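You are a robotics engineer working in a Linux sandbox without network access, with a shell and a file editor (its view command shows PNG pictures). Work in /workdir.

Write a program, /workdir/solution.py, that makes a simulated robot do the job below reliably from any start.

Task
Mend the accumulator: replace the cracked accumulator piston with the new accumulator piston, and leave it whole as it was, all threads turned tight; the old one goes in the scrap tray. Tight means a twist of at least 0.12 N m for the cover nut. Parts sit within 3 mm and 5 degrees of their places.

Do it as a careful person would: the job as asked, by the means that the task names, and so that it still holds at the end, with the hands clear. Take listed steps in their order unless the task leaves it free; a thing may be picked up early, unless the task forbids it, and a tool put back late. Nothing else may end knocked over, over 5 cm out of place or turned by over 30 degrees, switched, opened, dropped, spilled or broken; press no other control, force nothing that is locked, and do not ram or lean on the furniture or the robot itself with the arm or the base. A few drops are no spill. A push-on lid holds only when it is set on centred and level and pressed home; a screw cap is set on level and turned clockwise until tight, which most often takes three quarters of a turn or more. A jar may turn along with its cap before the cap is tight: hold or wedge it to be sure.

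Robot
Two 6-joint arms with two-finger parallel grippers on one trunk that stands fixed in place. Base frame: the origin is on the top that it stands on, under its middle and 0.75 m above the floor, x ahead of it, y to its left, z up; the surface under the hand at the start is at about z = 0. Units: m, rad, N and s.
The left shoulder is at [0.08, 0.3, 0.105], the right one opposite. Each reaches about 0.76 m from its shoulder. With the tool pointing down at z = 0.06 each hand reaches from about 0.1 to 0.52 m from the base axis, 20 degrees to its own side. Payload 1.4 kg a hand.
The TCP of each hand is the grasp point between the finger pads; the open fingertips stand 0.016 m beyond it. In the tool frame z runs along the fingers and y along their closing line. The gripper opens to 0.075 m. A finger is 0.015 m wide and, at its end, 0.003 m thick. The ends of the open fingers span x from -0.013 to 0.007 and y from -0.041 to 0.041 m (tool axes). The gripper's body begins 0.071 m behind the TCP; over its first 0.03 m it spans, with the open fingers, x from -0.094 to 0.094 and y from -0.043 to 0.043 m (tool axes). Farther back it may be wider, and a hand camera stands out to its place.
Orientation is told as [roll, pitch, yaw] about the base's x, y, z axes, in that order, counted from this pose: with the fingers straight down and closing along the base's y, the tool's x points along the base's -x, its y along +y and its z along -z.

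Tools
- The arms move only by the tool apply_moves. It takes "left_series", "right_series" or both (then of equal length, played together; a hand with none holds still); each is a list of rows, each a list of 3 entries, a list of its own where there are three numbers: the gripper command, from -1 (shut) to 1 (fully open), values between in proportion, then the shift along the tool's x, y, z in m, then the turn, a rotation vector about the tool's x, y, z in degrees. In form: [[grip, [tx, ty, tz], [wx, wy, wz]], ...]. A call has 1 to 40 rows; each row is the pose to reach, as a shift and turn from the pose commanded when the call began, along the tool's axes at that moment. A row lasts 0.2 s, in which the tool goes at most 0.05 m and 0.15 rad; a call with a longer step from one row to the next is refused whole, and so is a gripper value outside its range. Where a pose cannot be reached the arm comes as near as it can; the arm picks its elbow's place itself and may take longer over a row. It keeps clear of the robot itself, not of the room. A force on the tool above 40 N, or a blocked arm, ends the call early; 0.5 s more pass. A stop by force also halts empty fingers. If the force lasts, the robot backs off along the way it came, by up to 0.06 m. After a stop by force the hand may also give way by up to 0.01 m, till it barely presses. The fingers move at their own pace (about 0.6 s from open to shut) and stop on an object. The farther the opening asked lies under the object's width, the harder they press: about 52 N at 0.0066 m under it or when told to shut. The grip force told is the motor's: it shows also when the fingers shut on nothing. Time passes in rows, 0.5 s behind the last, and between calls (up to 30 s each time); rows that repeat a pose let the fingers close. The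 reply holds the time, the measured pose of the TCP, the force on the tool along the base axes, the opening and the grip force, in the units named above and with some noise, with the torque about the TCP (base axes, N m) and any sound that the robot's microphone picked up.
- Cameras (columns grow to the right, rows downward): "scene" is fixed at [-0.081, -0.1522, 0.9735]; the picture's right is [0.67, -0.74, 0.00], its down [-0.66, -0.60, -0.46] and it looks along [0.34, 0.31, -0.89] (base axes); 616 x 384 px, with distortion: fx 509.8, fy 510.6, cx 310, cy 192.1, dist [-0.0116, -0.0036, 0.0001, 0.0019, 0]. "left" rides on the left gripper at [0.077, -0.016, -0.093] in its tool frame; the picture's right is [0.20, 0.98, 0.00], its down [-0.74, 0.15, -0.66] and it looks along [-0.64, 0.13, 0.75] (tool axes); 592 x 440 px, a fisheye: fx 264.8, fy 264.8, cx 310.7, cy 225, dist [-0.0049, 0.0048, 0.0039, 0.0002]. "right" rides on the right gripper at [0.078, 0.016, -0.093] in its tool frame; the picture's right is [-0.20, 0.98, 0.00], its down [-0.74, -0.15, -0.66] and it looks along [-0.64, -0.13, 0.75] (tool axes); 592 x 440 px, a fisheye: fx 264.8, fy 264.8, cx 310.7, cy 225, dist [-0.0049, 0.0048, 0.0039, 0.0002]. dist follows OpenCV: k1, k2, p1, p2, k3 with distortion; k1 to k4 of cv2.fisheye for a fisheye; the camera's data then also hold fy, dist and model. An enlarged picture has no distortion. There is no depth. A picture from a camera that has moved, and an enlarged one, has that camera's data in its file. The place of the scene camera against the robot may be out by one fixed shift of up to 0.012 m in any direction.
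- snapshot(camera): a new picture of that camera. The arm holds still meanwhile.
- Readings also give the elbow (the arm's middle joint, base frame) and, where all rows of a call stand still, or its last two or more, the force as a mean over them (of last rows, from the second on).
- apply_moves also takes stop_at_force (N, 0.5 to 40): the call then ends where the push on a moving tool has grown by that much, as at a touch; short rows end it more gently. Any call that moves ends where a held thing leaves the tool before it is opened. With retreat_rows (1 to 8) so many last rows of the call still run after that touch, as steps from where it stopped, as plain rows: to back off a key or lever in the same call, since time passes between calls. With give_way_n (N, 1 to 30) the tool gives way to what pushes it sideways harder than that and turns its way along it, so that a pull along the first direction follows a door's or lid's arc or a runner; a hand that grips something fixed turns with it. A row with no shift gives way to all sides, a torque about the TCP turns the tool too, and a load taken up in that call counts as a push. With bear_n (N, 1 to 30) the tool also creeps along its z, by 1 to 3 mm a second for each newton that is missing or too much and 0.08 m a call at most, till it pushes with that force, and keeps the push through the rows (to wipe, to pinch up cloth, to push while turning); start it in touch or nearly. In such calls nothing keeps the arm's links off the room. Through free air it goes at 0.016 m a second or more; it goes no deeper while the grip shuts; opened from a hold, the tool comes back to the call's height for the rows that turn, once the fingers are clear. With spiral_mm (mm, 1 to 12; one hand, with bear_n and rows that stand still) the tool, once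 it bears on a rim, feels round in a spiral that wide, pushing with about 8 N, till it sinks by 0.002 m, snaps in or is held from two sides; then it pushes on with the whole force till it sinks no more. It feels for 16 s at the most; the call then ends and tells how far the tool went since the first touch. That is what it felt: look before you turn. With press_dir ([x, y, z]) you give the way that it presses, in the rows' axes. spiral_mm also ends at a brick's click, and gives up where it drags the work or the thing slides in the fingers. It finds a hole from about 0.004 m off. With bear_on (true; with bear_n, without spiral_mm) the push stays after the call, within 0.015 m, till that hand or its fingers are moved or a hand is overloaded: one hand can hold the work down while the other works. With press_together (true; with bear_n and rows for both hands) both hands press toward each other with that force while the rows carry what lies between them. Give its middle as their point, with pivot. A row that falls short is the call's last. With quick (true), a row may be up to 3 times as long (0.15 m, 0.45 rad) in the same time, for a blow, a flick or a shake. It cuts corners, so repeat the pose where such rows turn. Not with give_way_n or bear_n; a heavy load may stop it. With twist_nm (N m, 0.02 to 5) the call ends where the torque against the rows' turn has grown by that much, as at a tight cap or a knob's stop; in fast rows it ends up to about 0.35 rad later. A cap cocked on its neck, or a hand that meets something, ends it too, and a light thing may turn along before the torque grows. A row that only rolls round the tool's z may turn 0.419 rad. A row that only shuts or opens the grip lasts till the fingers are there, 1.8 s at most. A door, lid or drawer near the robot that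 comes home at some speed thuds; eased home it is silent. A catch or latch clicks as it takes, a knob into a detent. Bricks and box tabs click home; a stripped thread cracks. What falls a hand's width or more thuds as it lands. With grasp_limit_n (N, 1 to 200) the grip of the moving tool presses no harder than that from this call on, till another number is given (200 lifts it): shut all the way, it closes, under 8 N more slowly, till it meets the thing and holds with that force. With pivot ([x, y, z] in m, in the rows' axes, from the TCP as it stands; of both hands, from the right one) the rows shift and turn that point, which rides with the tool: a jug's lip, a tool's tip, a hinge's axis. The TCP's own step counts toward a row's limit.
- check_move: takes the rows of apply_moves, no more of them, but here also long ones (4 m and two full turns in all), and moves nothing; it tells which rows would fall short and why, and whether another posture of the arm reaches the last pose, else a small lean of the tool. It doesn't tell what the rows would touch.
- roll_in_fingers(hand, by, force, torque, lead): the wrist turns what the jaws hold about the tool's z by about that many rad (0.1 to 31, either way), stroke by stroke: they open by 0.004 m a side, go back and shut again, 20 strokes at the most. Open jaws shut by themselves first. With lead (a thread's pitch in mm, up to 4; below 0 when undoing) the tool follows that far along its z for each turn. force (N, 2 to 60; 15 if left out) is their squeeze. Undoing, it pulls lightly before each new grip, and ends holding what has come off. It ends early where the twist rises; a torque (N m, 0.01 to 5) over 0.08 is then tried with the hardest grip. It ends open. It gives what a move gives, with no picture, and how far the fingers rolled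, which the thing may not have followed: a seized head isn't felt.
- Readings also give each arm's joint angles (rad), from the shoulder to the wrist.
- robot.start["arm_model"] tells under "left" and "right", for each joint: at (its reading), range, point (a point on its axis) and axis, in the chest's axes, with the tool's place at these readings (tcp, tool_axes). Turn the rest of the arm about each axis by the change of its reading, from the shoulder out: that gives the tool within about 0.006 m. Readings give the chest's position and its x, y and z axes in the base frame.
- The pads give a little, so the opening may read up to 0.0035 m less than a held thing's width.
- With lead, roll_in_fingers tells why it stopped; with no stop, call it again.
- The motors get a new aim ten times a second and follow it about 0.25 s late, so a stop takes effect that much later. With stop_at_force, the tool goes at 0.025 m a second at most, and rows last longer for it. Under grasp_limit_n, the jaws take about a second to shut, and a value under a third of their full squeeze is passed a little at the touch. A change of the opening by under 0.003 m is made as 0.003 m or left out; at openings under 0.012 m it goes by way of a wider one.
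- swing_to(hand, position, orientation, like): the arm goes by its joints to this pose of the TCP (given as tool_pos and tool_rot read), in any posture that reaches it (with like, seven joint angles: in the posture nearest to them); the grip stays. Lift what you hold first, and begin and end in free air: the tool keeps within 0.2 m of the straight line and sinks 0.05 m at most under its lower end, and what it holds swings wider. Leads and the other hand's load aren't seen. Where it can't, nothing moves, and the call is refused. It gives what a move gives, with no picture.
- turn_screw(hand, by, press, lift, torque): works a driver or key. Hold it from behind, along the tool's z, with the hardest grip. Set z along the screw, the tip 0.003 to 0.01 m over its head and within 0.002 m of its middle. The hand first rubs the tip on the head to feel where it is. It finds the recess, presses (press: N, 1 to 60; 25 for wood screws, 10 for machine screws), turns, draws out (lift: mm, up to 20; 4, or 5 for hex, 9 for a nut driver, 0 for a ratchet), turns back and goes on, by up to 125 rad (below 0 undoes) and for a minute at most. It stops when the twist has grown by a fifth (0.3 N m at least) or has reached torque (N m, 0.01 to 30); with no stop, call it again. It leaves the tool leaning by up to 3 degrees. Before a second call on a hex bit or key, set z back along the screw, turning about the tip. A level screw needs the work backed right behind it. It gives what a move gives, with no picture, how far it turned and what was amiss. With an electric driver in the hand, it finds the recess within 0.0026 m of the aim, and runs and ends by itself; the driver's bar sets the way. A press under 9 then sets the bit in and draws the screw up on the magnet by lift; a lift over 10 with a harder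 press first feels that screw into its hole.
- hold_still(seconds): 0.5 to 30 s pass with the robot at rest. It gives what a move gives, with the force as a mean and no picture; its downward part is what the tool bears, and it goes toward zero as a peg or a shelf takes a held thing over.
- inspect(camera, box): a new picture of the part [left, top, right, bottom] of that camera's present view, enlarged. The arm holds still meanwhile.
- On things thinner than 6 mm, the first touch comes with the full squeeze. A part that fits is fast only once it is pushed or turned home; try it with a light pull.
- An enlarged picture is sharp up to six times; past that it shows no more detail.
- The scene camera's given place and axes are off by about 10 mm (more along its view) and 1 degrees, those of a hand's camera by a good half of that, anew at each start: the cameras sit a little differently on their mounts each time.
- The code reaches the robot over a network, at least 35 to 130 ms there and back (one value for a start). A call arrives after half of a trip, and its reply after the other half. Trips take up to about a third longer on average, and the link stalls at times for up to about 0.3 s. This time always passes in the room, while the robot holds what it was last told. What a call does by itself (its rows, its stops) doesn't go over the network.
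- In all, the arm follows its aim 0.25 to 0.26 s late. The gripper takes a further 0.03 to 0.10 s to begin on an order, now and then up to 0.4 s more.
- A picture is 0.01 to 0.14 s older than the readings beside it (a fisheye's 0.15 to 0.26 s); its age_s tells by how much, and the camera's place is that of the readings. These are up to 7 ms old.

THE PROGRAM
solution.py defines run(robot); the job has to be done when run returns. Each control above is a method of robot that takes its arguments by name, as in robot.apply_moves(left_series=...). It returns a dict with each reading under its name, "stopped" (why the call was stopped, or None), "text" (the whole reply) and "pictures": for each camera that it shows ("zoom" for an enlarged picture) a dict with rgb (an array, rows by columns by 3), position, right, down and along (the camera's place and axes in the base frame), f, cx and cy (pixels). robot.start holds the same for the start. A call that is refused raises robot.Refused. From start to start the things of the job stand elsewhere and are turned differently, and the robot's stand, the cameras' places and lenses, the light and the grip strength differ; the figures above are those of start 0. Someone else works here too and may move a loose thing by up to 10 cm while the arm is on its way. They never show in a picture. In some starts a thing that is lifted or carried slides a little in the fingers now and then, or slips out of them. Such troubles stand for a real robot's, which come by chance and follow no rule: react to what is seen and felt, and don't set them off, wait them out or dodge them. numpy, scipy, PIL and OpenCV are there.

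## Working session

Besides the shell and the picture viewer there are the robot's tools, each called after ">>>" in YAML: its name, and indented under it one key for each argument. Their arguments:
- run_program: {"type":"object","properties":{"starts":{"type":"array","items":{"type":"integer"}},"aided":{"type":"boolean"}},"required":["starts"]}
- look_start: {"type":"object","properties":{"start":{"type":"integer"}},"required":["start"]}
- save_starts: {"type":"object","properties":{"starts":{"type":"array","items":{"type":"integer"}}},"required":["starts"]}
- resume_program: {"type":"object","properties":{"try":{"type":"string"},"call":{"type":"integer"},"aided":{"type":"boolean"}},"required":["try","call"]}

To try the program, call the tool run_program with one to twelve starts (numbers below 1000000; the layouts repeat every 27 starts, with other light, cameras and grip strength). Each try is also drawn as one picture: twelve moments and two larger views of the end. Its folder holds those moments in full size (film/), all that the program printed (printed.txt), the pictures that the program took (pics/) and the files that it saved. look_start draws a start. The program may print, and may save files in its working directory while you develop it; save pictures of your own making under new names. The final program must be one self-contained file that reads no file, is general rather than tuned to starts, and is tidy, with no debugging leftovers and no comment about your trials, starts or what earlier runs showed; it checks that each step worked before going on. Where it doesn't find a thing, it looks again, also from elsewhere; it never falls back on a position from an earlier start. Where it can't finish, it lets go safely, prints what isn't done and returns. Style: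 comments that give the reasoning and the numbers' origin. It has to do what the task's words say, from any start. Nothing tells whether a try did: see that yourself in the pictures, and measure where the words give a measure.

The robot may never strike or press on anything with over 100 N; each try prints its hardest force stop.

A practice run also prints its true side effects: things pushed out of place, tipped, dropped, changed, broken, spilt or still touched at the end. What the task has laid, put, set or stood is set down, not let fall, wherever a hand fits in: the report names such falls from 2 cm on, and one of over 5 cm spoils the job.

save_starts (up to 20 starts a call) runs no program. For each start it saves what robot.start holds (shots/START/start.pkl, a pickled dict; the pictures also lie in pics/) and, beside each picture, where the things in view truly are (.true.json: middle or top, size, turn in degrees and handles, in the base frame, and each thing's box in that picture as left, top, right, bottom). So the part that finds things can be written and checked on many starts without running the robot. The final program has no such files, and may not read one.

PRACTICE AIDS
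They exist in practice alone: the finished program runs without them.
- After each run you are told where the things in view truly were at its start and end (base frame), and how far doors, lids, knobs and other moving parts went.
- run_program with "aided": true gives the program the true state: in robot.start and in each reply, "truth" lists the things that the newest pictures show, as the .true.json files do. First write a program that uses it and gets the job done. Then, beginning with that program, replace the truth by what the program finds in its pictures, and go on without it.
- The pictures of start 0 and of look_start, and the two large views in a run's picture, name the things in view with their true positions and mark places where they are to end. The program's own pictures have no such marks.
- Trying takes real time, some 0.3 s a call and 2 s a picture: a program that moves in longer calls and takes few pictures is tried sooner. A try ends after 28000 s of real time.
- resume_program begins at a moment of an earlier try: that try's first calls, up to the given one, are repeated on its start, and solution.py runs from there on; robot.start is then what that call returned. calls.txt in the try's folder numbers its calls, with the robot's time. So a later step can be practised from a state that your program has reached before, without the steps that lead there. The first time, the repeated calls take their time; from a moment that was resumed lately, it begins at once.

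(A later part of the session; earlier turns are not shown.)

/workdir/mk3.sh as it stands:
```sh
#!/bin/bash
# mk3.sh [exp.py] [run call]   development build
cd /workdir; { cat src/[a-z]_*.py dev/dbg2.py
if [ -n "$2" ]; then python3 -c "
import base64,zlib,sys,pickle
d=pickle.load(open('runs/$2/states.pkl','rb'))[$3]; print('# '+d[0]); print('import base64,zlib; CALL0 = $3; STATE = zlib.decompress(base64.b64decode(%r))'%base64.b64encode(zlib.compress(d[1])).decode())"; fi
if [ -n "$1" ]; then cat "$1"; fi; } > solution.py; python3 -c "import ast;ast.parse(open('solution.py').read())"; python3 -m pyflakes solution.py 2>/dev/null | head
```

>>> resume_program:
  try: "037_start38"
  call: 438
  aided: true

```text
start 38: the program ran to its end; ended at 1582 s after 543 calls; force stops 0; side effects: none; picture: runs/050_start38/film.png
truly, at the start (base frame, m): new accumulator piston middle [0.108, 0.1, 0.022], turned -155.0 degrees; accumulator cover middle [0.248, 0.08, 0.067], turned -90.0 degrees; cover nut middle [0.288, 0.08, 0.065], turned -90.0 degrees; cover nut middle [0.208, 0.126, 0.065], turned -90.0 degrees; cover nut middle [0.209, 0.034, 0.065], turned -90.0 degrees; scrap tray top [0.179, -0.069, 0.004], turned 64.0 degrees; pump cover middle [0.31, -0.35, 0.012], turned -90.0 degrees; outer rotor middle [0.2, -0.375, 0.006], turned -90.0 degrees; leaflet middle [0.488, 0.11, 0.133], turned -80.0 degrees; leaflet middle [0.564, -0.52, 0.133], turned -90.0 degrees; pump dowel middle [0.355, -0.555, 0.017], turned -90.0 degrees; pump body middle [0.235, -0.52, 0.018], turned -90.0 degrees; pump dowel middle [0.355, -0.595, 0.017], turned -90.0 degrees; inner rotor middle [0.365, 0.6, 0.028], turned -92.0 degrees; scrap tray middle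 [0.179, -0.069, 0.014], turned 64.0 degrees; pump screw middle [0.355, -0.635, 0.014], turned -90.0 degrees
truly, at the end (base frame, m): new accumulator piston middle [0.108, 0.1, 0.022], turned -155.0 degrees; narrow spring middle [0.28, 0.217, 0.015], turned -58.0 degrees; accumulator cover middle [0.299, 0.412, 0.015], turned -12.0 degrees; cover nut middle [0.426, 0.399, 0.006], turned 45.0 degrees; cover nut middle [0.256, 0.284, 0.006], turned 25.0 degrees; cover nut middle [0.327, -0.045, 0.006], turned -144.0 degrees; cracked accumulator piston middle [0.235, 0.08, 0.05], turned -33.0 degrees; scrap tray top [0.179, -0.069, 0.004], turned 64.0 degrees; scrap tray middle [0.179, -0.069, 0.014], turned 64.0 degrees; outer rotor middle [0.2, -0.375, 0.006], turned -90.0 degrees; pump cover middle [0.31, -0.35, 0.012], turned -90.0 degrees; pump body middle [0.235, -0.52, 0.018], turned -90.0 degrees; leaflet middle [0.488, 0.11, 0.133], turned -80.0 degrees; pump dowel middle [0.355, -0.555, 0.017], turned -90.0 degrees; leaflet middle [0.564, -0.52, 0.133], turned -90.0 degrees; cross screwdriver middle [0.24, -0.745, 0.015], turned -110.0 degrees
The cracked piston slipped from the fingers.
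trial cracked piston 0.028 0 0 OK 44
The cracked piston slipped from the fingers.
trial cracked piston 0.04 0.002 0.002 OK 91
The cracked piston slipped from the fingers.
For the left arm, the cracked piston is not to be found.
trial cracked piston 0.065 -0.001 0.002 OK 171
The cracked piston slipped from the fingers.
trial cracked piston 0.065 0.0 0.006 OK 70
The cracked piston slipped from the fingers.
For the left arm, the cracked piston is not to be found.
trial cracked piston 0.065 -0.012 0.01 OK 115
The cracked piston slipped from the fingers.
trial cracked piston 0.065 0.02 -0.01 OK 52
```

```bash
cd /workdir && grep "==\|true crack\|seat crack\|shut\|DROP\|piston 60\|piston 15\|piston 5 \|!!\|entered\|TRIAL" runs/050_start38/trace.txt | cut -c1-110 | awk '/DROP/{n++} n>=2 && n<=5' | head -150
```

```text
494 DROP cracked piston 0.04 0.002 0.002
496 == lost cracked piston t 851.4
499          true cracked accumulator piston [232, 76, 66] -85.0 24
499       seat cracked piston 0.16/1.00 0.1 0.1 0.7 -0.1 0.1 -0.0
499 == take cracked piston t 854.9
506       spot cracked piston 60 0.15/0.57 184.1 56.0 3.8 -3.2 2.7 0.5
506       spot cracked piston 60 0.52/0.97 220.0 82.4 50.2 3.2 5.1 0.5
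506       spot cracked piston 60 0.90/0.86 225.7 84.9 45.6 17.5 -16.3 0.4
510       spot cracked piston 15 0.93/0.87 225.9 85.0 45.0 18.0 -16.2 0.4
513       spot cracked piston 5 0.84/0.83 225.8 85.0 45.4 17.9 -16.2 0.4
518    shut cracked piston 0.0147 46.0
519 == put cracked piston t 888.4
522          true cracked accumulator piston [233, 83, 117] -60.0 3
525          true cracked accumulator piston [236, 80, 78] -60.0 1
529          true cracked accumulator piston [235, 80, 78] -59.0 1
532          true cracked accumulator piston [235, 80, 79] -60.0 1
533    entered to 5.8 [1.0, 0.1, 1.9]
535          true cracked accumulator piston [235, 81, 50] -60.0 1
540          true cracked accumulator piston [236, 81, 72] -60.0 5
544          true cracked accumulator piston [235, 80, 76] -60.0 1
545    entered to 4.1 [1.9, 0.7, 2.2]
547          true cracked accumulator piston [235, 80, 50] -60.0 1
552          true cracked accumulator piston [236, 79, 73] -60.0 4
556          true cracked accumulator piston [237, 78, 78] -60.0 2
557    entered to 6.8 [0.5, 1.0, 3.1]
559          true cracked accumulator piston [235, 80, 50] -60.0 0
564          true cracked accumulator piston [234, 82, 73] -60.0 5
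566          true cracked accumulator piston [234, 80, 78] -60.0 1
567    entered to 4.8 [1.7, 1.3, 1.5]
573       seat cracked piston 0.88/1.00 0.2 0.2 -0.1 -0.1 0.1 0.0
573 TRIAL OK
573 == take cracked piston t 968.9
576       seat cracked piston 0.89/1.00 0.3 0.1 -0.6 -0.0 0.2 0.0
583    shut cracked piston 0.0147 46.6
584 == put cracked piston t 985.6
586          true cracked accumulator piston [233, 79, 120] -60.0 1
588 DROP cracked piston 0.065 -0.001 0.002
590 == lost cracked piston t 995.0
593          true cracked accumulator piston [237, 76, 66] -65.0 21
593       seat cracked piston 0.31/0.97 -0.2 0.2 -2.3 -0.1 -0.1 -0.0
593 == take cracked piston t 998.6
600       spot cracked piston 60 0.16/0.57 185.7 57.0 4.9 -2.5 0.7 -0.2
600       spot cracked piston 60 0.58/0.89 219.2 86.3 47.2 1.2 -0.7 -0.2
600       spot cracked piston 60 0.69/1.00 220.9 90.1 56.7 17.7 -0.6 -0.9
600       spot cracked piston 60 0.68/1.00 220.8 90.1 56.8 17.6 -0.6 -0.5
680 == take cracked piston t 1117.2
687       spot cracked piston 60 0.15/0.74 180.8 105.9 7.3 -1.4 0.9 -0.1
687       spot cracked piston 60 0.84/0.88 216.9 89.0 45.8 20.2 8.4 -1.2
690       spot cracked piston 15 0.85/0.87 216.7 88.7 45.7 19.8 8.6 -1.1
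694       spot cracked piston 5 0.84/0.79 216.0 88.8 45.5 19.7 8.5 -1.1
699    shut cracked piston 0.0149 45.9
700 == put cracked piston t 1153.5
700 == relay cracked piston t 1153.5
703          true cracked accumulator piston [336, 6, 116] -81.0 18
706          true cracked accumulator piston [337, 5, 51] -22.0 1
713          true cracked accumulator piston [339, 4, 22] -22.0 0
713       spot cracked piston 15 0.86/0.97 322.3 7.1 0.9 -0.6 0.3 39.8
714 == take cracked piston t 1177.5
720       spot cracked piston 15 0.91/1.00 326.0 4.8 -0.4 0.2 0.1 39.8
722       spot cracked piston 5 0.88/0.97 325.5 4.6 0.2 0.2 0.2 39.8
725    shut cracked piston 0.0147 50.9
726 == put cracked piston t 1197.7
729          true cracked accumulator piston [234, 78, 120] -28.0 1
733          true cracked accumulator piston [237, 81, 80] -27.0 0
737          true cracked accumulator piston [235, 80, 79] -27.0 0
738    entered to 5.1 [-0.3, 0.5, 0.9]
740          true cracked accumulator piston [234, 80, 50] -28.0 0
744          true cracked accumulator piston [235, 80, 50] -27.0 0
744       seat cracked piston 0.89/1.00 -0.0 -0.1 -0.8 0.1 -0.1 -0.0
744 TRIAL OK
744 == take cracked piston t 1223.7
747       seat cracked piston 0.89/1.00 0.0 -0.1 -0.8 0.1 -0.1 -0.0
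753    shut cracked piston 0.0147 47.1
754 == put cracked piston t 1237.9
756          true cracked accumulator piston [234, 80, 118] -27.0 0
760 DROP cracked piston 0.065 0.0 0.006
762 == lost cracked piston t 1250.8
765          true cracked accumulator piston [302, -86, 22] -9.0 0
765       seat cracked piston 0.14/1.00 0.1 0.1 -0.9 -0.1 0.0 0.0
765 == take cracked piston t 1254.4
772       spot cracked piston 60 0.18/0.64 187.2 68.5 5.1 0.4 -6.1 0.0
772       spot cracked piston 60 0.18/0.90 217.9 86.8 47.6 -0.0 2.9 0.1
772       spot cracked piston 60 0.17/1.00 201.4 81.1 57.3 -1.8 -0.7 0.1
772       spot cracked piston 60 0.20/0.63 236.9 19.7 71.1 0.7 3.0 0.1
786       spot cracked piston 15 0.88/1.00 288.1 -85.3 3.2 0.0 0.3 0.1
790       spot cracked piston 5 0.85/0.96 289.2 -87.0 2.8 -0.2 0.2 0.1
795    shut cracked piston 0.0149 46.1
796 == put cracked piston t 1300.5
799          true cracked accumulator piston [236, 78, 120] -33.0 0
803          true cracked accumulator piston [235, 80, 78] -34.0 0
807          true cracked accumulator piston [235, 80, 77] -33.0 0
808    entered to 4.5 [1.1, 0.1, 1.7]
810          true cracked accumulator piston [234, 80, 50] -34.0 0
814          true cracked accumulator piston [235, 80, 50] -34.0 0
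814       seat cracked piston 0.89/1.00 -0.1 -0.1 -0.5 0.1 -0.1 -0.0
814 TRIAL OK
814 == take cracked piston t 1326.1
817       seat cracked piston 0.89/1.00 -0.0 -0.1 -0.8 0.1 -0.1 -0.0
822    shut cracked piston 0.0147 46.8
823 == put cracked piston t 1338.6
825          true cracked accumulator piston [234, 79, 119] -34.0 0
826 DROP cracked piston 0.065 -0.012 0.01
828 == lost cracked piston t 1346.5
831          true cracked accumulator piston [237, 76, 66] -38.0 24
831       seat cracked piston 0.28/1.00 -0.0 -0.4 0.5 0.3 -0.0 0.0
831 == take cracked piston t 1350.0
838       spot cracked piston 60 0.18/0.64 185.3 68.9 6.0 0.2 -3.0 0.4
838       spot cracked piston 60 0.67/0.89 220.7 85.9 44.3 14.8 5.5 0.6
838       spot cracked piston 60 0.68/0.90 221.0 85.7 43.8 16.5 6.4 1.0
838       spot cracked piston 60 0.68/0.98 218.3 89.0 49.6 18.6 6.9 1.1
866 == take cracked piston t 1403.7
873       spot cracked piston 60 0.19/0.18 229.4 61.0 4.2 1.3 0.5 0.4
873       spot cracked piston 60 0.82/0.84 216.5 89.0 45.7 22.2 9.9 0.3
876       spot cracked piston 15 0.81/0.77 216.1 88.4 44.7 21.6 10.0 0.3
878       spot cracked piston 5 0.82/0.77 215.4 89.2 46.0 21.8 10.0 0.3
883    shut cracked piston 0.0147 51.5
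884 == put cracked piston t 1436.0
884 == relay cracked piston t 1436.0
887          true cracked accumulator piston [337, 0, 113] -55.0 14
890          true cracked accumulator piston [336, 2, 52] 4.0 5
898          true cracked accumulator piston [337, 8, 22] 5.0 0
898       spot cracked piston 15 0.84/0.97 321.5 10.9 2.0 -0.6 0.0 40.0
899 == take cracked piston t 1461.7
905       spot cracked piston 15 0.91/1.00 324.1 8.7 0.0 -0.0 0.0 40.0
908       spot cracked piston 5 0.88/0.97 322.8 8.9 -0.8 0.2 0.1 40.0
913    shut cracked piston 0.0147 50.9
914 == put cracked piston t 1486.3
917          true cracked accumulator piston [236, 81, 121] 0.0 0
920          true cracked accumulator piston [236, 80, 78] 0.0 0
922          true cracked accumulator piston [235, 80, 78] 0.0 0
923    entered to 6.1 [1.3, 0.9, 2.3]
925          true cracked accumulator piston [234, 80, 50] 0.0 0
929          true cracked accumulator piston [235, 80, 50] 0.0 0
929       seat cracked piston 0.89/1.00 -0.2 -0.2 -0.3 0.2 -0.1 -0.0
929 TRIAL OK
929 == take cracked piston t 1505.7
932       seat cracked piston 0.90/1.00 -0.1 -0.3 -0.6 0.2 -0.1 -0.0
939    shut cracked piston 0.0147 46.9
940 == put cracked piston t 1521.9
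942          true cracked accumulator piston [234, 79, 120] -1.0 0
```

```bash
cd /workdir && ./mk3.sh && tail -3 solution.py && rm -rf src_051 && cp -r src src_051
```

```text
    finally:
        pickle.dump(LOG, open("log.pkl", "wb")); TRACE.close()
def main(robot): _run(robot)
```

>>> run_program:
  starts: [107,108,109,110,111,112,113,114,115,116,117,118]
  aided: true

```text
start 107: the program ran to its end; ended at 1583 s after 963 calls; force stops 0; side effects: none; picture: runs/051_start107/film.png
truly, at the start (base frame, m): new accumulator piston middle [0.367, 0.151, 0.022], turned 77.0 degrees; accumulator cover middle [0.248, 0.08, 0.067], turned -90.0 degrees; cover nut middle [0.288, 0.08, 0.065], turned -90.0 degrees; cover nut middle [0.208, 0.126, 0.065], turned -90.0 degrees; cover nut middle [0.209, 0.034, 0.065], turned -90.0 degrees; scrap tray top [0.32, -0.1, 0.004], turned -90.0 degrees; pump cover middle [0.31, -0.35, 0.012], turned -90.0 degrees; leaflet middle [0.555, 0.137, 0.133], turned -92.0 degrees; scrap tray middle [0.32, -0.1, 0.014], turned -90.0 degrees; outer rotor middle [0.2, -0.375, 0.006], turned -90.0 degrees; leaflet middle [0.564, -0.52, 0.133], turned -90.0 degrees; pump dowel middle [0.355, -0.555, 0.017], turned -90.0 degrees; pump body middle [0.235, -0.52, 0.018], turned -90.0 degrees; pump dowel middle [0.355, -0.595, 0.017], turned -90.0 degrees; inner rotor middle [0.365, 0.6, 0.028], turned -92.0 degrees; pump screw middle [0.355, -0.635, 0.014], turned -90.0 degrees
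truly, at the end (base frame, m): new accumulator piston middle [0.235, 0.08, 0.05], turned 50.0 degrees; accumulator cover middle [0.248, 0.08, 0.067], turned -90.0 degrees; cover nut middle [0.288, 0.08, 0.064], turned 57.0 degrees; cover nut middle [0.209, 0.126, 0.064], turned 51.0 degrees; cover nut middle [0.208, 0.034, 0.064], turned -73.0 degrees; cracked accumulator piston middle [0.32, -0.1, 0.026], turned -96.0 degrees; scrap tray top [0.32, -0.1, 0.004], turned -90.0 degrees; outer rotor middle [0.2, -0.375, 0.006], turned -90.0 degrees; pump cover middle [0.31, -0.35, 0.012], turned -90.0 degrees; pump body middle [0.235, -0.52, 0.018], turned -90.0 degrees; pump dowel middle [0.355, -0.555, 0.017], turned -90.0 degrees; pump dowel middle [0.355, -0.595, 0.017], turned -90.0 degrees; inner rotor middle [0.365, 0.6, 0.028], turned -92.0 degrees; scrap tray middle [0.32, -0.1, 0.014], turned -90.0 degrees; leaflet middle [0.564, -0.52, 0.133], turned -90.0 degrees; cross screwdriver middle [0.24, -0.745, 0.015], turned -110.0 degrees
The accumulator is mended and the cracked piston is in the scrap tray.

start 108: the program ran to its end; ended at 1579 s after 971 calls; force stops 0; side effects: none; picture: runs/051_start108/film.png
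truly, at the start (base frame, m): new accumulator piston middle [0.131, 0.0, 0.022], turned -3.0 degrees; accumulator cover middle [0.248, 0.13, 0.067], turned -90.0 degrees; cover nut middle [0.288, 0.13, 0.065], turned -90.0 degrees; cover nut middle [0.208, 0.176, 0.065], turned -90.0 degrees; cover nut middle [0.209, 0.084, 0.065], turned -90.0 degrees; scrap tray top [0.258, -0.073, 0.004], turned -5.0 degrees; pump cover middle [0.31, -0.3, 0.012], turned -90.0 degrees; leaflet middle [0.526, 0.196, 0.133], turned -92.0 degrees; outer rotor middle [0.2, -0.325, 0.006], turned -90.0 degrees; pump dowel middle [0.355, -0.505, 0.017], turned -90.0 degrees; leaflet middle [0.564, -0.47, 0.133], turned -90.0 degrees; pump body middle [0.235, -0.47, 0.018], turned -90.0 degrees; pump dowel middle [0.355, -0.545, 0.017], turned -90.0 degrees; scrap tray middle [0.258, -0.073, 0.014], turned -5.0 degrees; pump screw middle [0.355, -0.585, 0.014], turned -90.0 degrees; pump screw middle [0.355, -0.625, 0.014], turned -90.0 degrees
truly, at the end (base frame, m): accumulator cover middle [0.248, 0.13, 0.067], turned -90.0 degrees; cover nut middle [0.288, 0.13, 0.064], turned 63.0 degrees; cover nut middle [0.208, 0.176, 0.064], turned 58.0 degrees; cover nut middle [0.209, 0.084, 0.064], turned 44.0 degrees; cracked accumulator piston middle [0.258, -0.072, 0.026], turned -108.0 degrees; scrap tray top [0.258, -0.073, 0.004], turned -5.0 degrees; pump body middle [0.235, -0.47, 0.018], turned -90.0 degrees; outer rotor middle [0.2, -0.325, 0.006], turned -90.0 degrees; pump cover middle [0.31, -0.3, 0.012], turned -90.0 degrees; pump dowel middle [0.355, -0.505, 0.017], turned -90.0 degrees; pump dowel middle [0.355, -0.545, 0.017], turned -90.0 degrees; cross screwdriver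 middle [0.24, -0.695, 0.015], turned -110.0 degrees; inner rotor middle [0.365, 0.65, 0.028], turned -92.0 degrees; leaflet middle [0.564, -0.47, 0.133], turned -90.0 degrees; leaflet middle [0.526, 0.196, 0.133], turned -92.0 degrees; scrap tray middle [0.258, -0.073, 0.014], turned -5.0 degrees
The accumulator is mended and the cracked piston is in the scrap tray.

start 109: the program ran to its end; ended at 1546 s after 923 calls; force stops 0; side effects: none; picture: runs/051_start109/film.png
truly, at the start (base frame, m): new accumulator piston middle [0.106, 0.099, 0.022], turned 72.0 degrees; accumulator cover middle [0.248, 0.13, 0.067], turned -90.0 degrees; cover nut middle [0.288, 0.13, 0.065], turned -90.0 degrees; cover nut middle [0.208, 0.176, 0.065], turned -90.0 degrees; cover nut middle [0.209, 0.084, 0.065], turned -90.0 degrees; scrap tray top [0.266, -0.053, 0.004], turned 41.0 degrees; pump cover middle [0.31, -0.3, 0.012], turned -90.0 degrees; outer rotor middle [0.2, -0.325, 0.006], turned -90.0 degrees; leaflet middle [0.564, -0.47, 0.133], turned -90.0 degrees; pump dowel middle [0.355, -0.505, 0.017], turned -90.0 degrees; pump body middle [0.235, -0.47, 0.018], turned -90.0 degrees; leaflet middle [0.552, 0.072, 0.133], turned -93.0 degrees; pump dowel middle [0.355, -0.545, 0.017], turned -90.0 degrees; scrap tray middle [0.266, -0.053, 0.014], turned 41.0 degrees; pump screw middle [0.355, -0.585, 0.014], turned -90.0 degrees; pump screw middle [0.355, -0.625, 0.014], turned -90.0 degrees
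truly, at the end (base frame, m): accumulator cover middle [0.248, 0.131, 0.067], turned -90.0 degrees; cover nut middle [0.288, 0.13, 0.064], turned 61.0 degrees; cover nut middle [0.209, 0.176, 0.064], turned 62.0 degrees; cover nut middle [0.209, 0.084, 0.064], turned 47.0 degrees; cracked accumulator piston middle [0.266, -0.053, 0.026], turned -107.0 degrees; scrap tray top [0.266, -0.053, 0.004], turned 41.0 degrees; pump body middle [0.235, -0.47, 0.018], turned -90.0 degrees; outer rotor middle [0.2, -0.325, 0.006], turned -90.0 degrees; pump cover middle [0.31, -0.3, 0.012], turned -90.0 degrees; pump dowel middle [0.355, -0.505, 0.017], turned -90.0 degrees; pump dowel middle [0.355, -0.545, 0.017], turned -90.0 degrees; pump screw middle [0.355, -0.585, 0.014], turned -90.0 degrees; cross screwdriver middle [0.24, -0.695, 0.015], turned -110.0 degrees; inner rotor middle [0.365, 0.65, 0.028], turned -92.0 degrees; leaflet middle [0.564, -0.47, 0.133], turned -90.0 degrees; scrap tray middle [0.266, -0.053, 0.014], turned 41.0 degrees
The accumulator is mended and the cracked piston is in the scrap tray.

start 110: the program ran to its end; ended at 1567 s after 966 calls; force stops 0; side effects: none; picture: runs/051_start110/film.png
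truly, at the start (base frame, m): new accumulator piston middle [0.09, -0.07, 0.022], turned -17.0 degrees; accumulator cover middle [0.298, 0.03, 0.067], turned -90.0 degrees; cover nut middle [0.338, 0.03, 0.065], turned -90.0 degrees; cover nut middle [0.258, 0.076, 0.065], turned -90.0 degrees; cover nut middle [0.259, -0.016, 0.065], turned -90.0 degrees; scrap tray top [0.42, 0.066, 0.004], turned -36.0 degrees; pump cover middle [0.36, -0.4, 0.012], turned -90.0 degrees; outer rotor middle [0.25, -0.425, 0.006], turned -90.0 degrees; scrap tray middle [0.42, 0.066, 0.014], turned -36.0 degrees; inner rotor middle [0.415, 0.55, 0.028], turned -92.0 degrees; pump body middle [0.285, -0.57, 0.018], turned -90.0 degrees; pump dowel middle [0.405, -0.605, 0.017], turned -90.0 degrees; leaflet middle [0.614, 0.03, 0.133], turned -90.0 degrees; leaflet middle [0.614, -0.57, 0.133], turned -90.0 degrees; pump dowel middle [0.405, -0.645, 0.017], turned -90.0 degrees; pump screw middle [0.405, -0.685, 0.014], turned -90.0 degrees
truly, at the end (base frame, m): accumulator cover middle [0.298, 0.031, 0.067], turned -90.0 degrees; cover nut middle [0.338, 0.03, 0.064], turned 58.0 degrees; cover nut middle [0.258, 0.076, 0.064], turned 53.0 degrees; cover nut middle [0.259, -0.016, 0.064], turned 44.0 degrees; cracked accumulator piston middle [0.42, 0.066, 0.026], turned -74.0 degrees; scrap tray top [0.42, 0.066, 0.004], turned -36.0 degrees; outer rotor middle [0.25, -0.425, 0.006], turned -90.0 degrees; pump cover middle [0.36, -0.4, 0.012], turned -90.0 degrees; pump body middle [0.285, -0.57, 0.018], turned -90.0 degrees; inner rotor middle [0.415, 0.55, 0.028], turned -92.0 degrees; pump dowel middle [0.405, -0.605, 0.017], turned -90.0 degrees; pump dowel middle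 [0.405, -0.645, 0.017], turned -90.0 degrees; scrap tray middle [0.42, 0.066, 0.014], turned -36.0 degrees; leaflet middle [0.614, -0.57, 0.133], turned -90.0 degrees; cross screwdriver middle [0.29, -0.795, 0.015], turned -110.0 degrees
The accumulator is mended and the cracked piston is in the scrap tray.

start 111: the program ran to its end; ended at 1654 s after 952 calls; force stops 0; side effects: none; picture: runs/051_start111/film.png
truly, at the start (base frame, m): new accumulator piston middle [0.411, 0.205, 0.022], turned 92.0 degrees; accumulator cover middle [0.298, 0.08, 0.067], turned -90.0 degrees; cover nut middle [0.338, 0.08, 0.065], turned -90.0 degrees; cover nut middle [0.258, 0.126, 0.065], turned -90.0 degrees; cover nut middle [0.259, 0.034, 0.065], turned -90.0 degrees; scrap tray top [0.328, -0.021, 0.004], turned 8.0 degrees; pump cover middle [0.36, -0.35, 0.012], turned -90.0 degrees; outer rotor middle [0.25, -0.375, 0.006], turned -90.0 degrees; leaflet middle [0.59, 0.121, 0.133], turned -87.0 degrees; pump body middle [0.285, -0.52, 0.018], turned -90.0 degrees; pump dowel middle [0.405, -0.555, 0.017], turned -90.0 degrees; scrap tray middle [0.328, -0.021, 0.014], turned 8.0 degrees; leaflet middle [0.614, -0.52, 0.133], turned -90.0 degrees; pump dowel middle [0.405, -0.595, 0.017], turned -90.0 degrees; inner rotor middle [0.415, 0.6, 0.028], turned -92.0 degrees; pump screw middle [0.405, -0.635, 0.014], turned -90.0 degrees
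truly, at the end (base frame, m): new accumulator piston middle [0.284, 0.08, 0.05], turned 62.0 degrees; accumulator cover middle [0.298, 0.08, 0.067], turned -90.0 degrees; cover nut middle [0.338, 0.08, 0.064], turned 56.0 degrees; cover nut middle [0.259, 0.126, 0.064], turned 54.0 degrees; cover nut middle [0.259, 0.034, 0.064], turned 48.0 degrees; cracked accumulator piston middle [0.327, -0.02, 0.026], turned -96.0 degrees; scrap tray top [0.328, -0.021, 0.004], turned 8.0 degrees; outer rotor middle [0.25, -0.375, 0.006], turned -90.0 degrees; pump body middle [0.285, -0.52, 0.018], turned -90.0 degrees; pump cover middle [0.36, -0.35, 0.012], turned -90.0 degrees; pump dowel middle [0.405, -0.555, 0.017], turned -90.0 degrees; pump dowel middle [0.405, -0.595, 0.017], turned -90.0 degrees; inner rotor middle [0.415, 0.6, 0.028], turned -92.0 degrees; pump screw middle [0.405, -0.635, 0.014], turned -90.0 degrees; pump screw middle [0.405, -0.675, 0.014], turned -90.0 degrees; cross screwdriver middle [0.29, -0.745, 0.015], turned -110.0 degrees
The accumulator is mended and the cracked piston is in the scrap tray.

start 112: the program ran to its end; ended at 1577 s after 949 calls; force stops 0; side effects: none; picture: runs/051_start112/film.png
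truly, at the start (base frame, m): new accumulator piston middle [0.304, -0.057, 0.022], turned 126.0 degrees; accumulator cover middle [0.298, 0.08, 0.067], turned -90.0 degrees; cover nut middle [0.338, 0.08, 0.065], turned -90.0 degrees; cover nut middle [0.258, 0.126, 0.065], turned -90.0 degrees; cover nut middle [0.259, 0.034, 0.065], turned -90.0 degrees; scrap tray top [0.401, 0.101, 0.004], turned 84.0 degrees; pump cover middle [0.36, -0.35, 0.012], turned -90.0 degrees; outer rotor middle [0.25, -0.375, 0.006], turned -90.0 degrees; scrap tray middle [0.401, 0.101, 0.014], turned 84.0 degrees; pump body middle [0.285, -0.52, 0.018], turned -90.0 degrees; pump dowel middle [0.405, -0.555, 0.017], turned -90.0 degrees; leaflet middle [0.594, 0.052, 0.133], turned -91.0 degrees; leaflet middle [0.614, -0.52, 0.133], turned -90.0 degrees; pump dowel middle [0.405, -0.595, 0.017], turned -90.0 degrees; inner rotor middle [0.415, 0.6, 0.028], turned -92.0 degrees; pump screw middle [0.405, -0.635, 0.014], turned -90.0 degrees
truly, at the end (base frame, m): accumulator cover middle [0.298, 0.08, 0.067], turned -90.0 degrees; cover nut middle [0.338, 0.08, 0.064], turned 62.0 degrees; cover nut middle [0.258, 0.126, 0.064], turned 58.0 degrees; cover nut middle [0.259, 0.034, 0.064], turned 44.0 degrees; cracked accumulator piston middle [0.403, 0.103, 0.026], turned -76.0 degrees; scrap tray top [0.401, 0.101, 0.004], turned 84.0 degrees; outer rotor middle [0.25, -0.375, 0.006], turned -90.0 degrees; pump body middle [0.285, -0.52, 0.018], turned -90.0 degrees; pump cover middle [0.36, -0.35, 0.012], turned -90.0 degrees; pump dowel middle [0.405, -0.555, 0.017], turned -90.0 degrees; pump dowel middle [0.405, -0.595, 0.017], turned -90.0 degrees; inner rotor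 middle [0.415, 0.6, 0.028], turned -92.0 degrees; pump screw middle [0.405, -0.635, 0.014], turned -90.0 degrees; pump screw middle [0.405, -0.675, 0.014], turned -90.0 degrees; cross screwdriver middle [0.29, -0.745, 0.015], turned -110.0 degrees; scrap tray middle [0.401, 0.101, 0.014], turned 84.0 degrees
The accumulator is mended and the cracked piston is in the scrap tray.

start 113: the program ran to its end; ended at 1983 s after 1385 calls; force stops 0; side effects: none; picture: runs/051_start113/film.png
truly, at the start (base frame, m): new accumulator piston middle [0.213, 0.318, 0.022], turned 35.0 degrees; accumulator cover middle [0.198, 0.18, 0.067], turned -90.0 degrees; cover nut middle [0.238, 0.18, 0.065], turned -90.0 degrees; cover nut middle [0.158, 0.226, 0.065], turned -90.0 degrees; cover nut middle [0.159, 0.134, 0.065], turned -90.0 degrees; scrap tray top [0.27, 0.0, 0.004], turned -90.0 degrees; leaflet middle [0.514, -0.42, 0.133], turned -90.0 degrees; pump cover middle [0.26, -0.25, 0.012], turned -90.0 degrees; leaflet middle [0.456, 0.179, 0.133], turned -90.0 degrees; pump dowel middle [0.305, -0.455, 0.017], turned -90.0 degrees; pump dowel middle [0.305, -0.495, 0.017], turned -90.0 degrees; pump body middle [0.185, -0.42, 0.018], turned -90.0 degrees; pump screw middle [0.305, -0.535, 0.014], turned -90.0 degrees; pump screw middle [0.305, -0.575, 0.014], turned -90.0 degrees; scrap tray middle [0.27, 0.0, 0.014], turned -90.0 degrees; cross screwdriver middle [0.19, -0.645, 0.015], turned -110.0 degrees
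truly, at the end (base frame, m): new accumulator piston middle [0.185, 0.18, 0.05], turned -48.0 degrees; accumulator cover middle [0.198, 0.181, 0.067], turned -90.0 degrees; cover nut middle [0.238, 0.18, 0.064], turned 59.0 degrees; cover nut middle [0.158, 0.226, 0.064], turned -56.0 degrees; cover nut middle [0.159, 0.134, 0.064], turned -72.0 degrees; scrap tray top [0.27, 0.0, 0.004], turned -90.0 degrees; pump body middle [0.185, -0.42, 0.018], turned -90.0 degrees; pump dowel middle [0.305, -0.455, 0.017], turned -90.0 degrees; pump dowel middle [0.305, -0.495, 0.017], turned -90.0 degrees; pump screw middle [0.305, -0.535, 0.014], turned -90.0 degrees; outer rotor middle [0.15, -0.275, 0.006], turned -90.0 degrees; pump cover middle [0.26, -0.25, 0.012], turned -90.0 degrees; pump screw middle [0.305, -0.575, 0.014], turned -90.0 degrees; leaflet middle [0.514, -0.42, 0.133], turned -90.0 degrees; cross screwdriver middle [0.19, -0.645, 0.015], turned -110.0 degrees; leaflet middle [0.456, 0.179, 0.133], turned -90.0 degrees
The accumulator is mended and the cracked piston is in the scrap tray.

start 114: the program ran to its end; ended at 1568 s after 959 calls; force stops 0; side effects: none; picture: runs/051_start114/film.png
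truly, at the start (base frame, m): new accumulator piston middle [0.348, -0.027, 0.022], turned -148.0 degrees; accumulator cover middle [0.248, 0.08, 0.067], turned -90.0 degrees; cover nut middle [0.288, 0.08, 0.065], turned -90.0 degrees; cover nut middle [0.208, 0.126, 0.065], turned -90.0 degrees; cover nut middle [0.209, 0.034, 0.065], turned -90.0 degrees; scrap tray top [0.217, -0.083, 0.004], turned -157.0 degrees; pump cover middle [0.31, -0.35, 0.012], turned -90.0 degrees; leaflet middle [0.542, 0.11, 0.133], turned -95.0 degrees; outer rotor middle [0.2, -0.375, 0.006], turned -90.0 degrees; leaflet middle [0.564, -0.52, 0.133], turned -90.0 degrees; pump dowel middle [0.355, -0.555, 0.017], turned -90.0 degrees; pump body middle [0.235, -0.52, 0.018], turned -90.0 degrees; scrap tray middle [0.217, -0.083, 0.014], turned -157.0 degrees; pump dowel middle [0.355, -0.595, 0.017], turned -90.0 degrees; inner rotor middle [0.365, 0.6, 0.028], turned -92.0 degrees; pump screw middle [0.355, -0.635, 0.014], turned -90.0 degrees
truly, at the end (base frame, m): accumulator cover middle [0.247, 0.08, 0.067], turned -90.0 degrees; cover nut middle [0.288, 0.08, 0.064], turned 52.0 degrees; cover nut middle [0.209, 0.126, 0.064], turned 53.0 degrees; cover nut middle [0.209, 0.034, 0.064], turned -78.0 degrees; cracked accumulator piston middle [0.216, -0.083, 0.026], turned -106.0 degrees; scrap tray top [0.217, -0.083, 0.004], turned -157.0 degrees; outer rotor middle [0.2, -0.375, 0.006], turned -90.0 degrees; pump body middle [0.235, -0.52, 0.018], turned -90.0 degrees; pump cover middle [0.31, -0.35, 0.012], turned -90.0 degrees; pump dowel middle [0.355, -0.555, 0.017], turned -90.0 degrees; pump dowel middle [0.355, -0.595, 0.017], turned -90.0 degrees; inner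 rotor middle [0.365, 0.6, 0.028], turned -92.0 degrees; leaflet middle [0.564, -0.52, 0.133], turned -90.0 degrees; scrap tray middle [0.217, -0.083, 0.014], turned -157.0 degrees; cross screwdriver middle [0.24, -0.745, 0.015], turned -110.0 degrees; leaflet middle [0.542, 0.11, 0.133], turned -95.0 degrees
The accumulator is mended and the cracked piston is in the scrap tray.

start 115: the program ran to its end; ended at 799 s after 477 calls; force stops 0; side effects: none; picture: runs/051_start115/film.png
truly, at the start (base frame, m): new accumulator piston middle [0.211, 0.21, 0.022], turned -128.0 degrees; accumulator cover middle [0.298, 0.08, 0.067], turned -90.0 degrees; cover nut middle [0.338, 0.08, 0.065], turned -90.0 degrees; cover nut middle [0.258, 0.126, 0.065], turned -90.0 degrees; cover nut middle [0.259, 0.034, 0.065], turned -90.0 degrees; scrap tray top [0.37, -0.1, 0.004], turned -90.0 degrees; leaflet middle [0.507, 0.211, 0.133], turned -99.0 degrees; pump cover middle [0.36, -0.35, 0.012], turned -90.0 degrees; outer rotor middle [0.25, -0.375, 0.006], turned -90.0 degrees; scrap tray middle [0.37, -0.1, 0.014], turned -90.0 degrees; pump body middle [0.285, -0.52, 0.018], turned -90.0 degrees; pump dowel middle [0.405, -0.555, 0.017], turned -90.0 degrees; leaflet middle [0.614, -0.52, 0.133], turned -90.0 degrees; pump dowel middle [0.405, -0.595, 0.017], turned -90.0 degrees; inner rotor middle [0.415, 0.6, 0.028], turned -92.0 degrees; pump screw middle [0.405, -0.635, 0.014], turned -90.0 degrees
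truly, at the end (base frame, m): new accumulator piston middle [0.211, 0.21, 0.022], turned -128.0 degrees; narrow spring middle [0.187, -0.024, 0.015], turned -115.0 degrees; accumulator cover middle [0.318, 0.322, 0.015], turned -41.0 degrees; cover nut middle [0.267, 0.434, 0.006], turned 64.0 degrees; cover nut middle [0.353, 0.434, 0.006], turned 55.0 degrees; cover nut middle [0.146, 0.049, 0.006], turned -43.0 degrees; cracked accumulator piston middle [0.374, -0.103, 0.026], turned -98.0 degrees; scrap tray top [0.37, -0.1, 0.004], turned -90.0 degrees; scrap tray middle [0.37, -0.1, 0.014], turned -90.0 degrees; outer rotor middle [0.25, -0.375, 0.006], turned -90.0 degrees; pump body middle [0.285, -0.52, 0.018], turned -90.0 degrees; pump cover middle [0.36, -0.35, 0.012], turned -90.0 degrees; pump dowel middle [0.405, -0.555, 0.017], turned -90.0 degrees; pump dowel middle [0.405, -0.595, 0.017], turned -90.0 degrees; leaflet middle [0.507, 0.211, 0.133], turned -99.0 degrees; cross screwdriver middle [0.29, -0.745, 0.015], turned -110.0 degrees
Stopped while scrapping the cracked piston: unsupported operand type(s) for +: 'NoneType' and 'float'. Not done: scrapping the cracked piston; fitting the new piston; fitting the spring; fitting the cover; tightening cover nut 1; tightening cover nut 2; tightening cover nut 3

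start 116: the program ran to its end; ended at 1861 s after 1101 calls; force stops 0; side effects: none; picture: runs/051_start116/film.png
truly, at the start (base frame, m): new accumulator piston middle [0.087, 0.147, 0.022], turned -133.0 degrees; accumulator cover middle [0.198, 0.03, 0.067], turned -90.0 degrees; cover nut middle [0.238, 0.03, 0.065], turned -90.0 degrees; cover nut middle [0.158, 0.076, 0.065], turned -90.0 degrees; cover nut middle [0.159, -0.016, 0.065], turned -90.0 degrees; scrap tray top [0.103, -0.141, 0.004], turned 11.0 degrees; leaflet middle [0.43, 0.149, 0.133], turned -99.0 degrees; pump cover middle [0.26, -0.4, 0.012], turned -90.0 degrees; inner rotor middle [0.315, 0.55, 0.028], turned -92.0 degrees; leaflet middle [0.514, -0.57, 0.133], turned -90.0 degrees; outer rotor middle [0.15, -0.425, 0.006], turned -90.0 degrees; pump dowel middle [0.305, -0.605, 0.017], turned -90.0 degrees; scrap tray middle [0.103, -0.141, 0.014], turned 11.0 degrees; pump body middle [0.185, -0.57, 0.018], turned -90.0 degrees; pump dowel middle [0.305, -0.645, 0.017], turned -90.0 degrees; pump screw middle [0.305, -0.685, 0.014], turned -90.0 degrees
truly, at the end (base frame, m): accumulator cover middle [0.198, 0.03, 0.067], turned -90.0 degrees; cover nut middle [0.238, 0.03, 0.064], turned 38.0 degrees; cover nut middle [0.159, 0.076, 0.064], turned 93.0 degrees; cover nut middle [0.159, -0.016, 0.064], turned 91.0 degrees; cracked accumulator piston middle [0.104, -0.14, 0.026], turned -38.0 degrees; scrap tray top [0.103, -0.141, 0.004], turned 11.0 degrees; pump cover middle [0.26, -0.4, 0.012], turned -90.0 degrees; outer rotor middle [0.15, -0.425, 0.006], turned -90.0 degrees; inner rotor middle [0.315, 0.55, 0.028], turned -92.0 degrees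; pump body middle [0.185, -0.57, 0.018], turned -90.0 degrees; pump dowel middle [0.305, -0.605, 0.017], turned -90.0 degrees; pump dowel middle [0.305, -0.645, 0.017], turned -90.0 degrees; leaflet middle [0.43, 0.149, 0.133], turned -99.0 degrees; scrap tray middle [0.103, -0.141, 0.014], turned 11.0 degrees; leaflet middle [0.514, -0.57, 0.133], turned -90.0 degrees; cross screwdriver middle [0.19, -0.795, 0.015], turned -110.0 degrees
For the left arm, a place is out of reach.
The accumulator is mended and the cracked piston is in the scrap tray.

start 117: the program ran to its end; ended at 1665 s after 999 calls; force stops 0; side effects: none; picture: runs/051_start117/film.png
truly, at the start (base frame, m): new accumulator piston middle [0.149, -0.16, 0.022], turned -38.0 degrees; accumulator cover middle [0.197, -0.013, 0.067], turned -135.0 degrees; cover nut middle [0.225, -0.041, 0.065], turned -135.0 degrees; cover nut middle [0.201, 0.048, 0.065], turned -135.0 degrees; cover nut middle [0.136, -0.017, 0.065], turned -135.0 degrees; scrap tray top [0.322, -0.06, 0.004], turned 164.0 degrees; leaflet middle [0.426, -0.238, 0.133], turned -135.0 degrees; inner rotor middle [0.647, 0.272, 0.028], turned -137.0 degrees; scrap tray middle [0.322, -0.06, 0.014], turned 164.0 degrees
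truly, at the end (base frame, m): accumulator cover middle [0.196, -0.012, 0.067], turned -135.0 degrees; cover nut middle [0.225, -0.041, 0.064], turned 34.0 degrees; cover nut middle [0.201, 0.048, 0.064], turned 41.0 degrees; cover nut middle [0.136, -0.017, 0.064], turned 22.0 degrees; cracked accumulator piston middle [0.322, -0.061, 0.026], turned -122.0 degrees; scrap tray top [0.322, -0.06, 0.004], turned 164.0 degrees; leaflet middle [0.426, -0.238, 0.133], turned -135.0 degrees; leaflet middle [-0.004, -0.66, 0.133], turned -135.0 degrees; pump cover middle [-0.064, -0.361, 0.012], turned -135.0 degrees
The accumulator is mended and the cracked piston is in the scrap tray.

start 118: the program ran to its end; ended at 1814 s after 1077 calls; force stops 0; side effects: none; picture: runs/051_start118/film.png
truly, at the start (base frame, m): new accumulator piston middle [0.195, 0.111, 0.022], turned 32.0 degrees; accumulator cover middle [0.298, -0.02, 0.067], turned -90.0 degrees; cover nut middle [0.338, -0.02, 0.065], turned -90.0 degrees; cover nut middle [0.258, 0.026, 0.065], turned -90.0 degrees; cover nut middle [0.259, -0.066, 0.065], turned -90.0 degrees; scrap tray top [0.412, 0.027, 0.004], turned 164.0 degrees; pump cover middle [0.36, -0.45, 0.012], turned -90.0 degrees; inner rotor middle [0.415, 0.5, 0.028], turned -92.0 degrees; outer rotor middle [0.25, -0.475, 0.006], turned -90.0 degrees; scrap tray middle [0.412, 0.027, 0.014], turned 164.0 degrees; leaflet middle [0.616, -0.044, 0.133], turned -89.0 degrees; pump body middle [0.285, -0.62, 0.018], turned -90.0 degrees; pump dowel middle [0.405, -0.655, 0.017], turned -90.0 degrees; leaflet middle [0.614, -0.62, 0.133], turned -90.0 degrees; pump dowel middle [0.405, -0.695, 0.017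], turned -90.0 degrees
truly, at the end (base frame, m): accumulator cover middle [0.298, -0.02, 0.067], turned -90.0 degrees; cover nut middle [0.338, -0.02, 0.064], turned 82.0 degrees; cover nut middle [0.259, 0.026, 0.064], turned -83.0 degrees; cover nut middle [0.259, -0.066, 0.064], turned 87.0 degrees; cracked accumulator piston middle [0.41, 0.026, 0.026], turned -97.0 degrees; scrap tray top [0.412, 0.027, 0.004], turned 164.0 degrees; outer rotor middle [0.25, -0.475, 0.006], turned -90.0 degrees; pump cover middle [0.36, -0.45, 0.012], turned -90.0 degrees; inner rotor middle [0.415, 0.5, 0.028], turned -92.0 degrees; pump body middle [0.285, -0.62, 0.018], turned -90.0 degrees
The accumulator is mended and the cracked piston is in the scrap tray.
```

```bash
cd /workdir && tail -50 runs/051_start115/trace.txt | cut -c1-150; echo ------; grep "==\|!!\|window" runs/051_start113/trace.txt | cut -c1-150; echo -----; grep -B6 -A8 "!!" runs/051_start116/trace.txt | cut -c1-200
```

```text
444    set down -0.001 short 1.9 [1.7, -2.3, 5.3]
445    set down 0.004 short 6.7 [1.6, -3.4, 8.3]
449          true narrow spring [187, -24, 15] -115.0 0
449       spot spring 15 0.85/1.00 185.6 -18.2 1.3 0.1 0.1 -24.2
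449 == take cracked piston t 757.6
451       leeway 0.00/1.00 0.0 3.0 103.0 0.0 0.0 0.0
453       sight 0.82/0.93 0.9 -0.7 -0.4 -0.1 0.1 0.2
453       seat cracked piston 0.86/1.00 0.1 -0.0 -0.6 -0.0 0.1 -0.0
456       sight 0.77/0.83 -0.5 -0.3 0.2 0.1 -0.1 0.0
460    shut cracked piston 0.0146 57.4
461 == put cracked piston t 775.9
462       leeway 0.00/0.83 0.0 3.0 50.4 0.0 0.0 0.0
464          true cracked accumulator piston [333, -56, 114] -99.0 4
464       spot scrap tray 20 0.68/0.80 367.0 -92.8 1.2 0.2 0.3 -92.4
465       leeway 0.00/0.80 0.0 3.0 44.3 0.0 0.0 0.0
467          true cracked accumulator piston [368, -97, 81] -99.0 2
467       spot scrap tray 15 0.81/0.77 371.1 -95.1 2.2 0.7 0.3 -89.2
468       leeway 0.00/0.77 0.0 3.0 44.6 0.0 0.0 0.0
470          true cracked accumulator piston [372, -100, 54] -99.0 0
470       held cracked piston 0.65/0.71 7.6 0.1 41.4 -5.5 13.0 -44.3
474    set down -0.001 short 4.6 [7.4, -8.9, 3.8]
477 Traceback (most recent call last):
  File "solution.py", line 1751, in run
    action()
    ~~~~~~^^
  File "solution.py", line 1722, in <lambda>
    return name, lambda: self.shift(thing, put_away)
                         ~~~~~~~~~~^^^^^^^^^^^^^^^^^
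  File "solution.py", line 1707, in shift
    return put_away(thing)
  File "solution.py", line 1519, in scrap
    seen = self.set_down(flat(*self.tray.pose[:2, 3], TRAY_FLOOR)) and self.spot(self.tray, 0.015)
           ~~~~~~~~~~~~~^^^^^^^^^^^^^^^^^^^^^^^^^^^^^^^^^^^^^^^^^^
  File "solution.py", line 1491, in set_down
    return self.spot(thing, 0.015)
           ~~~~~~~~~^^^^^^^^^^^^^^
  File "solution.py", line 1046, in spot
    before, view = thing.centre, self.hand.look(thing.centre, thing.shape.radius + 0.035)
                                 ~~~~~~~~~~~~~~^^^^^^^^^^^^^^^^^^^^^^^^^^^^^^^^^^^^^^^^^^
  File "solution.py", line 1820, in _look2
    v = _look(self, at, radius); LOG[-1][2].update(cast=v.cast, view=v.pose, hand=self.pose, width=self.width); return v
  File "solution.py", line 786, in look
    d = put(inv(self.pose @ self.mount), at)
                ^^^^^^^^^
  File "solution.py", line 651, in pose
    return self.chain.tool(self.q + self.offset)
                           ~~~~~~~^~~~~~~~~~~~~
TypeError: unsupported operand type(s) for +: 'NoneType' and 'float'

477 == end t 799.2
------
57 == take cover nut t 120.2
59    window [-86. 180.  -0.]
156 == put cover nut t 281.8
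170 == take cover nut t 300.6
201    window [40. 60.  2.]
480 == put cover nut t 668.6
493 == take cover nut t 684.6
494    window [-109.  180.   11.]
586 == put cover nut t 837.6
600 == take cover t 854.2
611 == put cover t 870.4
624 == take spring t 887.7
634 == put spring t 903.4
647 == take cracked piston t 919.2
659 == put cracked piston t 937.6
676 == take new piston t 958.2
690 == put new piston t 980.2
710 == take spring t 1009.4
725 == put spring t 1030.7
741 == take cover t 1052.7
754 == put cover t 1072.1
772 == take cover nut t 1098.8
787 == put cover nut t 1120.8
788    window [-92. 180.  -2.]
901    !! stopped in row 5 (left hand): the torque grew by the amount asked; the commanded pose is now the measured one
909 == take cover nut t 1329.0
922 == put cover nut t 1346.4
951    window [29. 60. -1.]
1250    !! stopped in row 5 (left hand): the torque grew by the amount asked; the commanded pose is now the measured one
1257 == take cover nut t 1756.3
1270 == put cover nut t 1774.8
1271    window [-92. 180.  -2.]
1376    !! stopped in row 4 (left hand): the torque grew by the amount asked; the commanded pose is now the measured one
1385 == end t 1983.0
-----
479          true cracked accumulator piston [104, -141, 115] -111.0 3
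479       spot scrap tray 20 0.85/0.82 104.0 -142.7 -2.0 -0.5 0.1 11.5
480       leeway 0.00/0.82 0.0 3.0 162.9 0.0 0.0 0.0
482          true cracked accumulator piston [103, -144, 77] -111.0 1
482       spot scrap tray 15 0.85/0.85 104.8 -143.5 -0.8 -0.0 0.2 11.3
483       leeway 0.00/0.85 0.0 3.0 148.2 0.0 0.0 0.0
484    !! left hand out of reach, approached as far as the arm can: row 2 (row 2: the arm would meet the other arm; short by 0.006 m and 0.017 rad)
484 == relay cracked piston t 838.5
484 plan 0.004 [[240.0, -90.0]]
487       leeway 0.00/0.85 0.0 3.0 66.6 0.0 0.0 0.0
489          true cracked accumulator piston [242, -98, 118] -92.0 2
489    place margin 0.004
490       leeway 0.00/0.85 0.0 3.0 39.0 0.0 0.0 0.0
492          true cracked accumulator piston [239, -95, 52] -92.0 0
492       held cracked piston 0.65/0.75 3.0 -0.0 41.6 -3.9 6.3 -64.9
--
810    shut cover nut 0.0141 52.5
814          true cover nut [238, 30, 65] 63.0 0
814       sight 0.73/0.95 -0.3 -0.2 -0.1 -0.1 -0.0 0.0
814       seat cover nut 0.64/0.77 -0.1 0.2 0.9 -0.0 -0.0 -25.9
815    down [-1.   1.  -0.7]
817    shut cover nut 0.0141 47.9
818    !! stopped in row 5 (left hand): the torque grew by the amount asked; the commanded pose is now the measured one
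818    twist -0.11
819    twist 0.37
823       leeway 0.00/0.77 0.0 3.0 55.8 0.0 0.0 0.0
825          true cover nut [238, 30, 64] 38.0 0
825       sight 0.74/0.97 -0.3 -0.0 -0.1 -0.0 0.1 -0.1
825       seat cover nut 0.67/0.76 -0.0 0.0 1.1 -0.0 0.0 8.7
825 == take cover nut t 1376.4
827       leeway 0.00/0.76 0.0 3.0 34.8 0.0 0.0 0.0
--
948    shut cover nut 0.0141 46.9
952          true cover nut [159, 76, 65] 113.0 0
952       sight 0.66/0.88 -0.1 -0.2 -0.7 0.1 0.0 -0.1
952       seat cover nut 0.72/0.77 -0.1 0.2 1.0 -0.1 0.0 23.2
953    down [-0.2 -0.2  0.4]
955    shut cover nut 0.0141 47.0
956    !! stopped in row 5 (left hand): the torque grew by the amount asked; the commanded pose is now the measured one
956    twist -0.14
957    twist 0.38
961       leeway 0.00/0.77 0.0 3.0 128.0 0.0 0.0 0.0
963          true cover nut [159, 76, 64] 93.0 0
963       sight 0.70/0.93 0.1 0.1 0.8 -0.1 -0.0 0.1
963       seat cover nut 0.71/0.76 0.1 0.1 0.8 -0.1 0.0 2.3
963 == take cover nut t 1616.2
965       leeway 0.00/0.76 0.0 4.0 25.4 0.0 0.0 0.0
--
1085    shut cover nut 0.0141 48.0
1089          true cover nut [158, -16, 65] 107.0 0
1089       sight 0.63/0.79 -0.2 0.4 -0.1 -0.0 0.0 -0.1
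1089       seat cover nut 0.67/0.77 0.2 0.2 0.9 -0.0 0.1 16.8
1090    down [-0.6 -0.1 -1.5]
1092    shut cover nut 0.0141 48.3
1093    !! stopped in row 4 (left hand): the torque grew by the amount asked; the commanded pose is now the measured one
1093    twist -0.21
1094    twist 0.39
1098       leeway 0.00/0.77 0.0 3.0 100.5 0.0 0.0 0.0
1100          true cover nut [159, -16, 64] 91.0 0
1100       sight 0.63/0.81 -0.1 0.3 0.1 0.1 0.1 -0.0
1100       seat cover nut 0.67/0.76 0.2 0.1 1.1 -0.0 0.1 0.8
1101 == end t 1861.0
```

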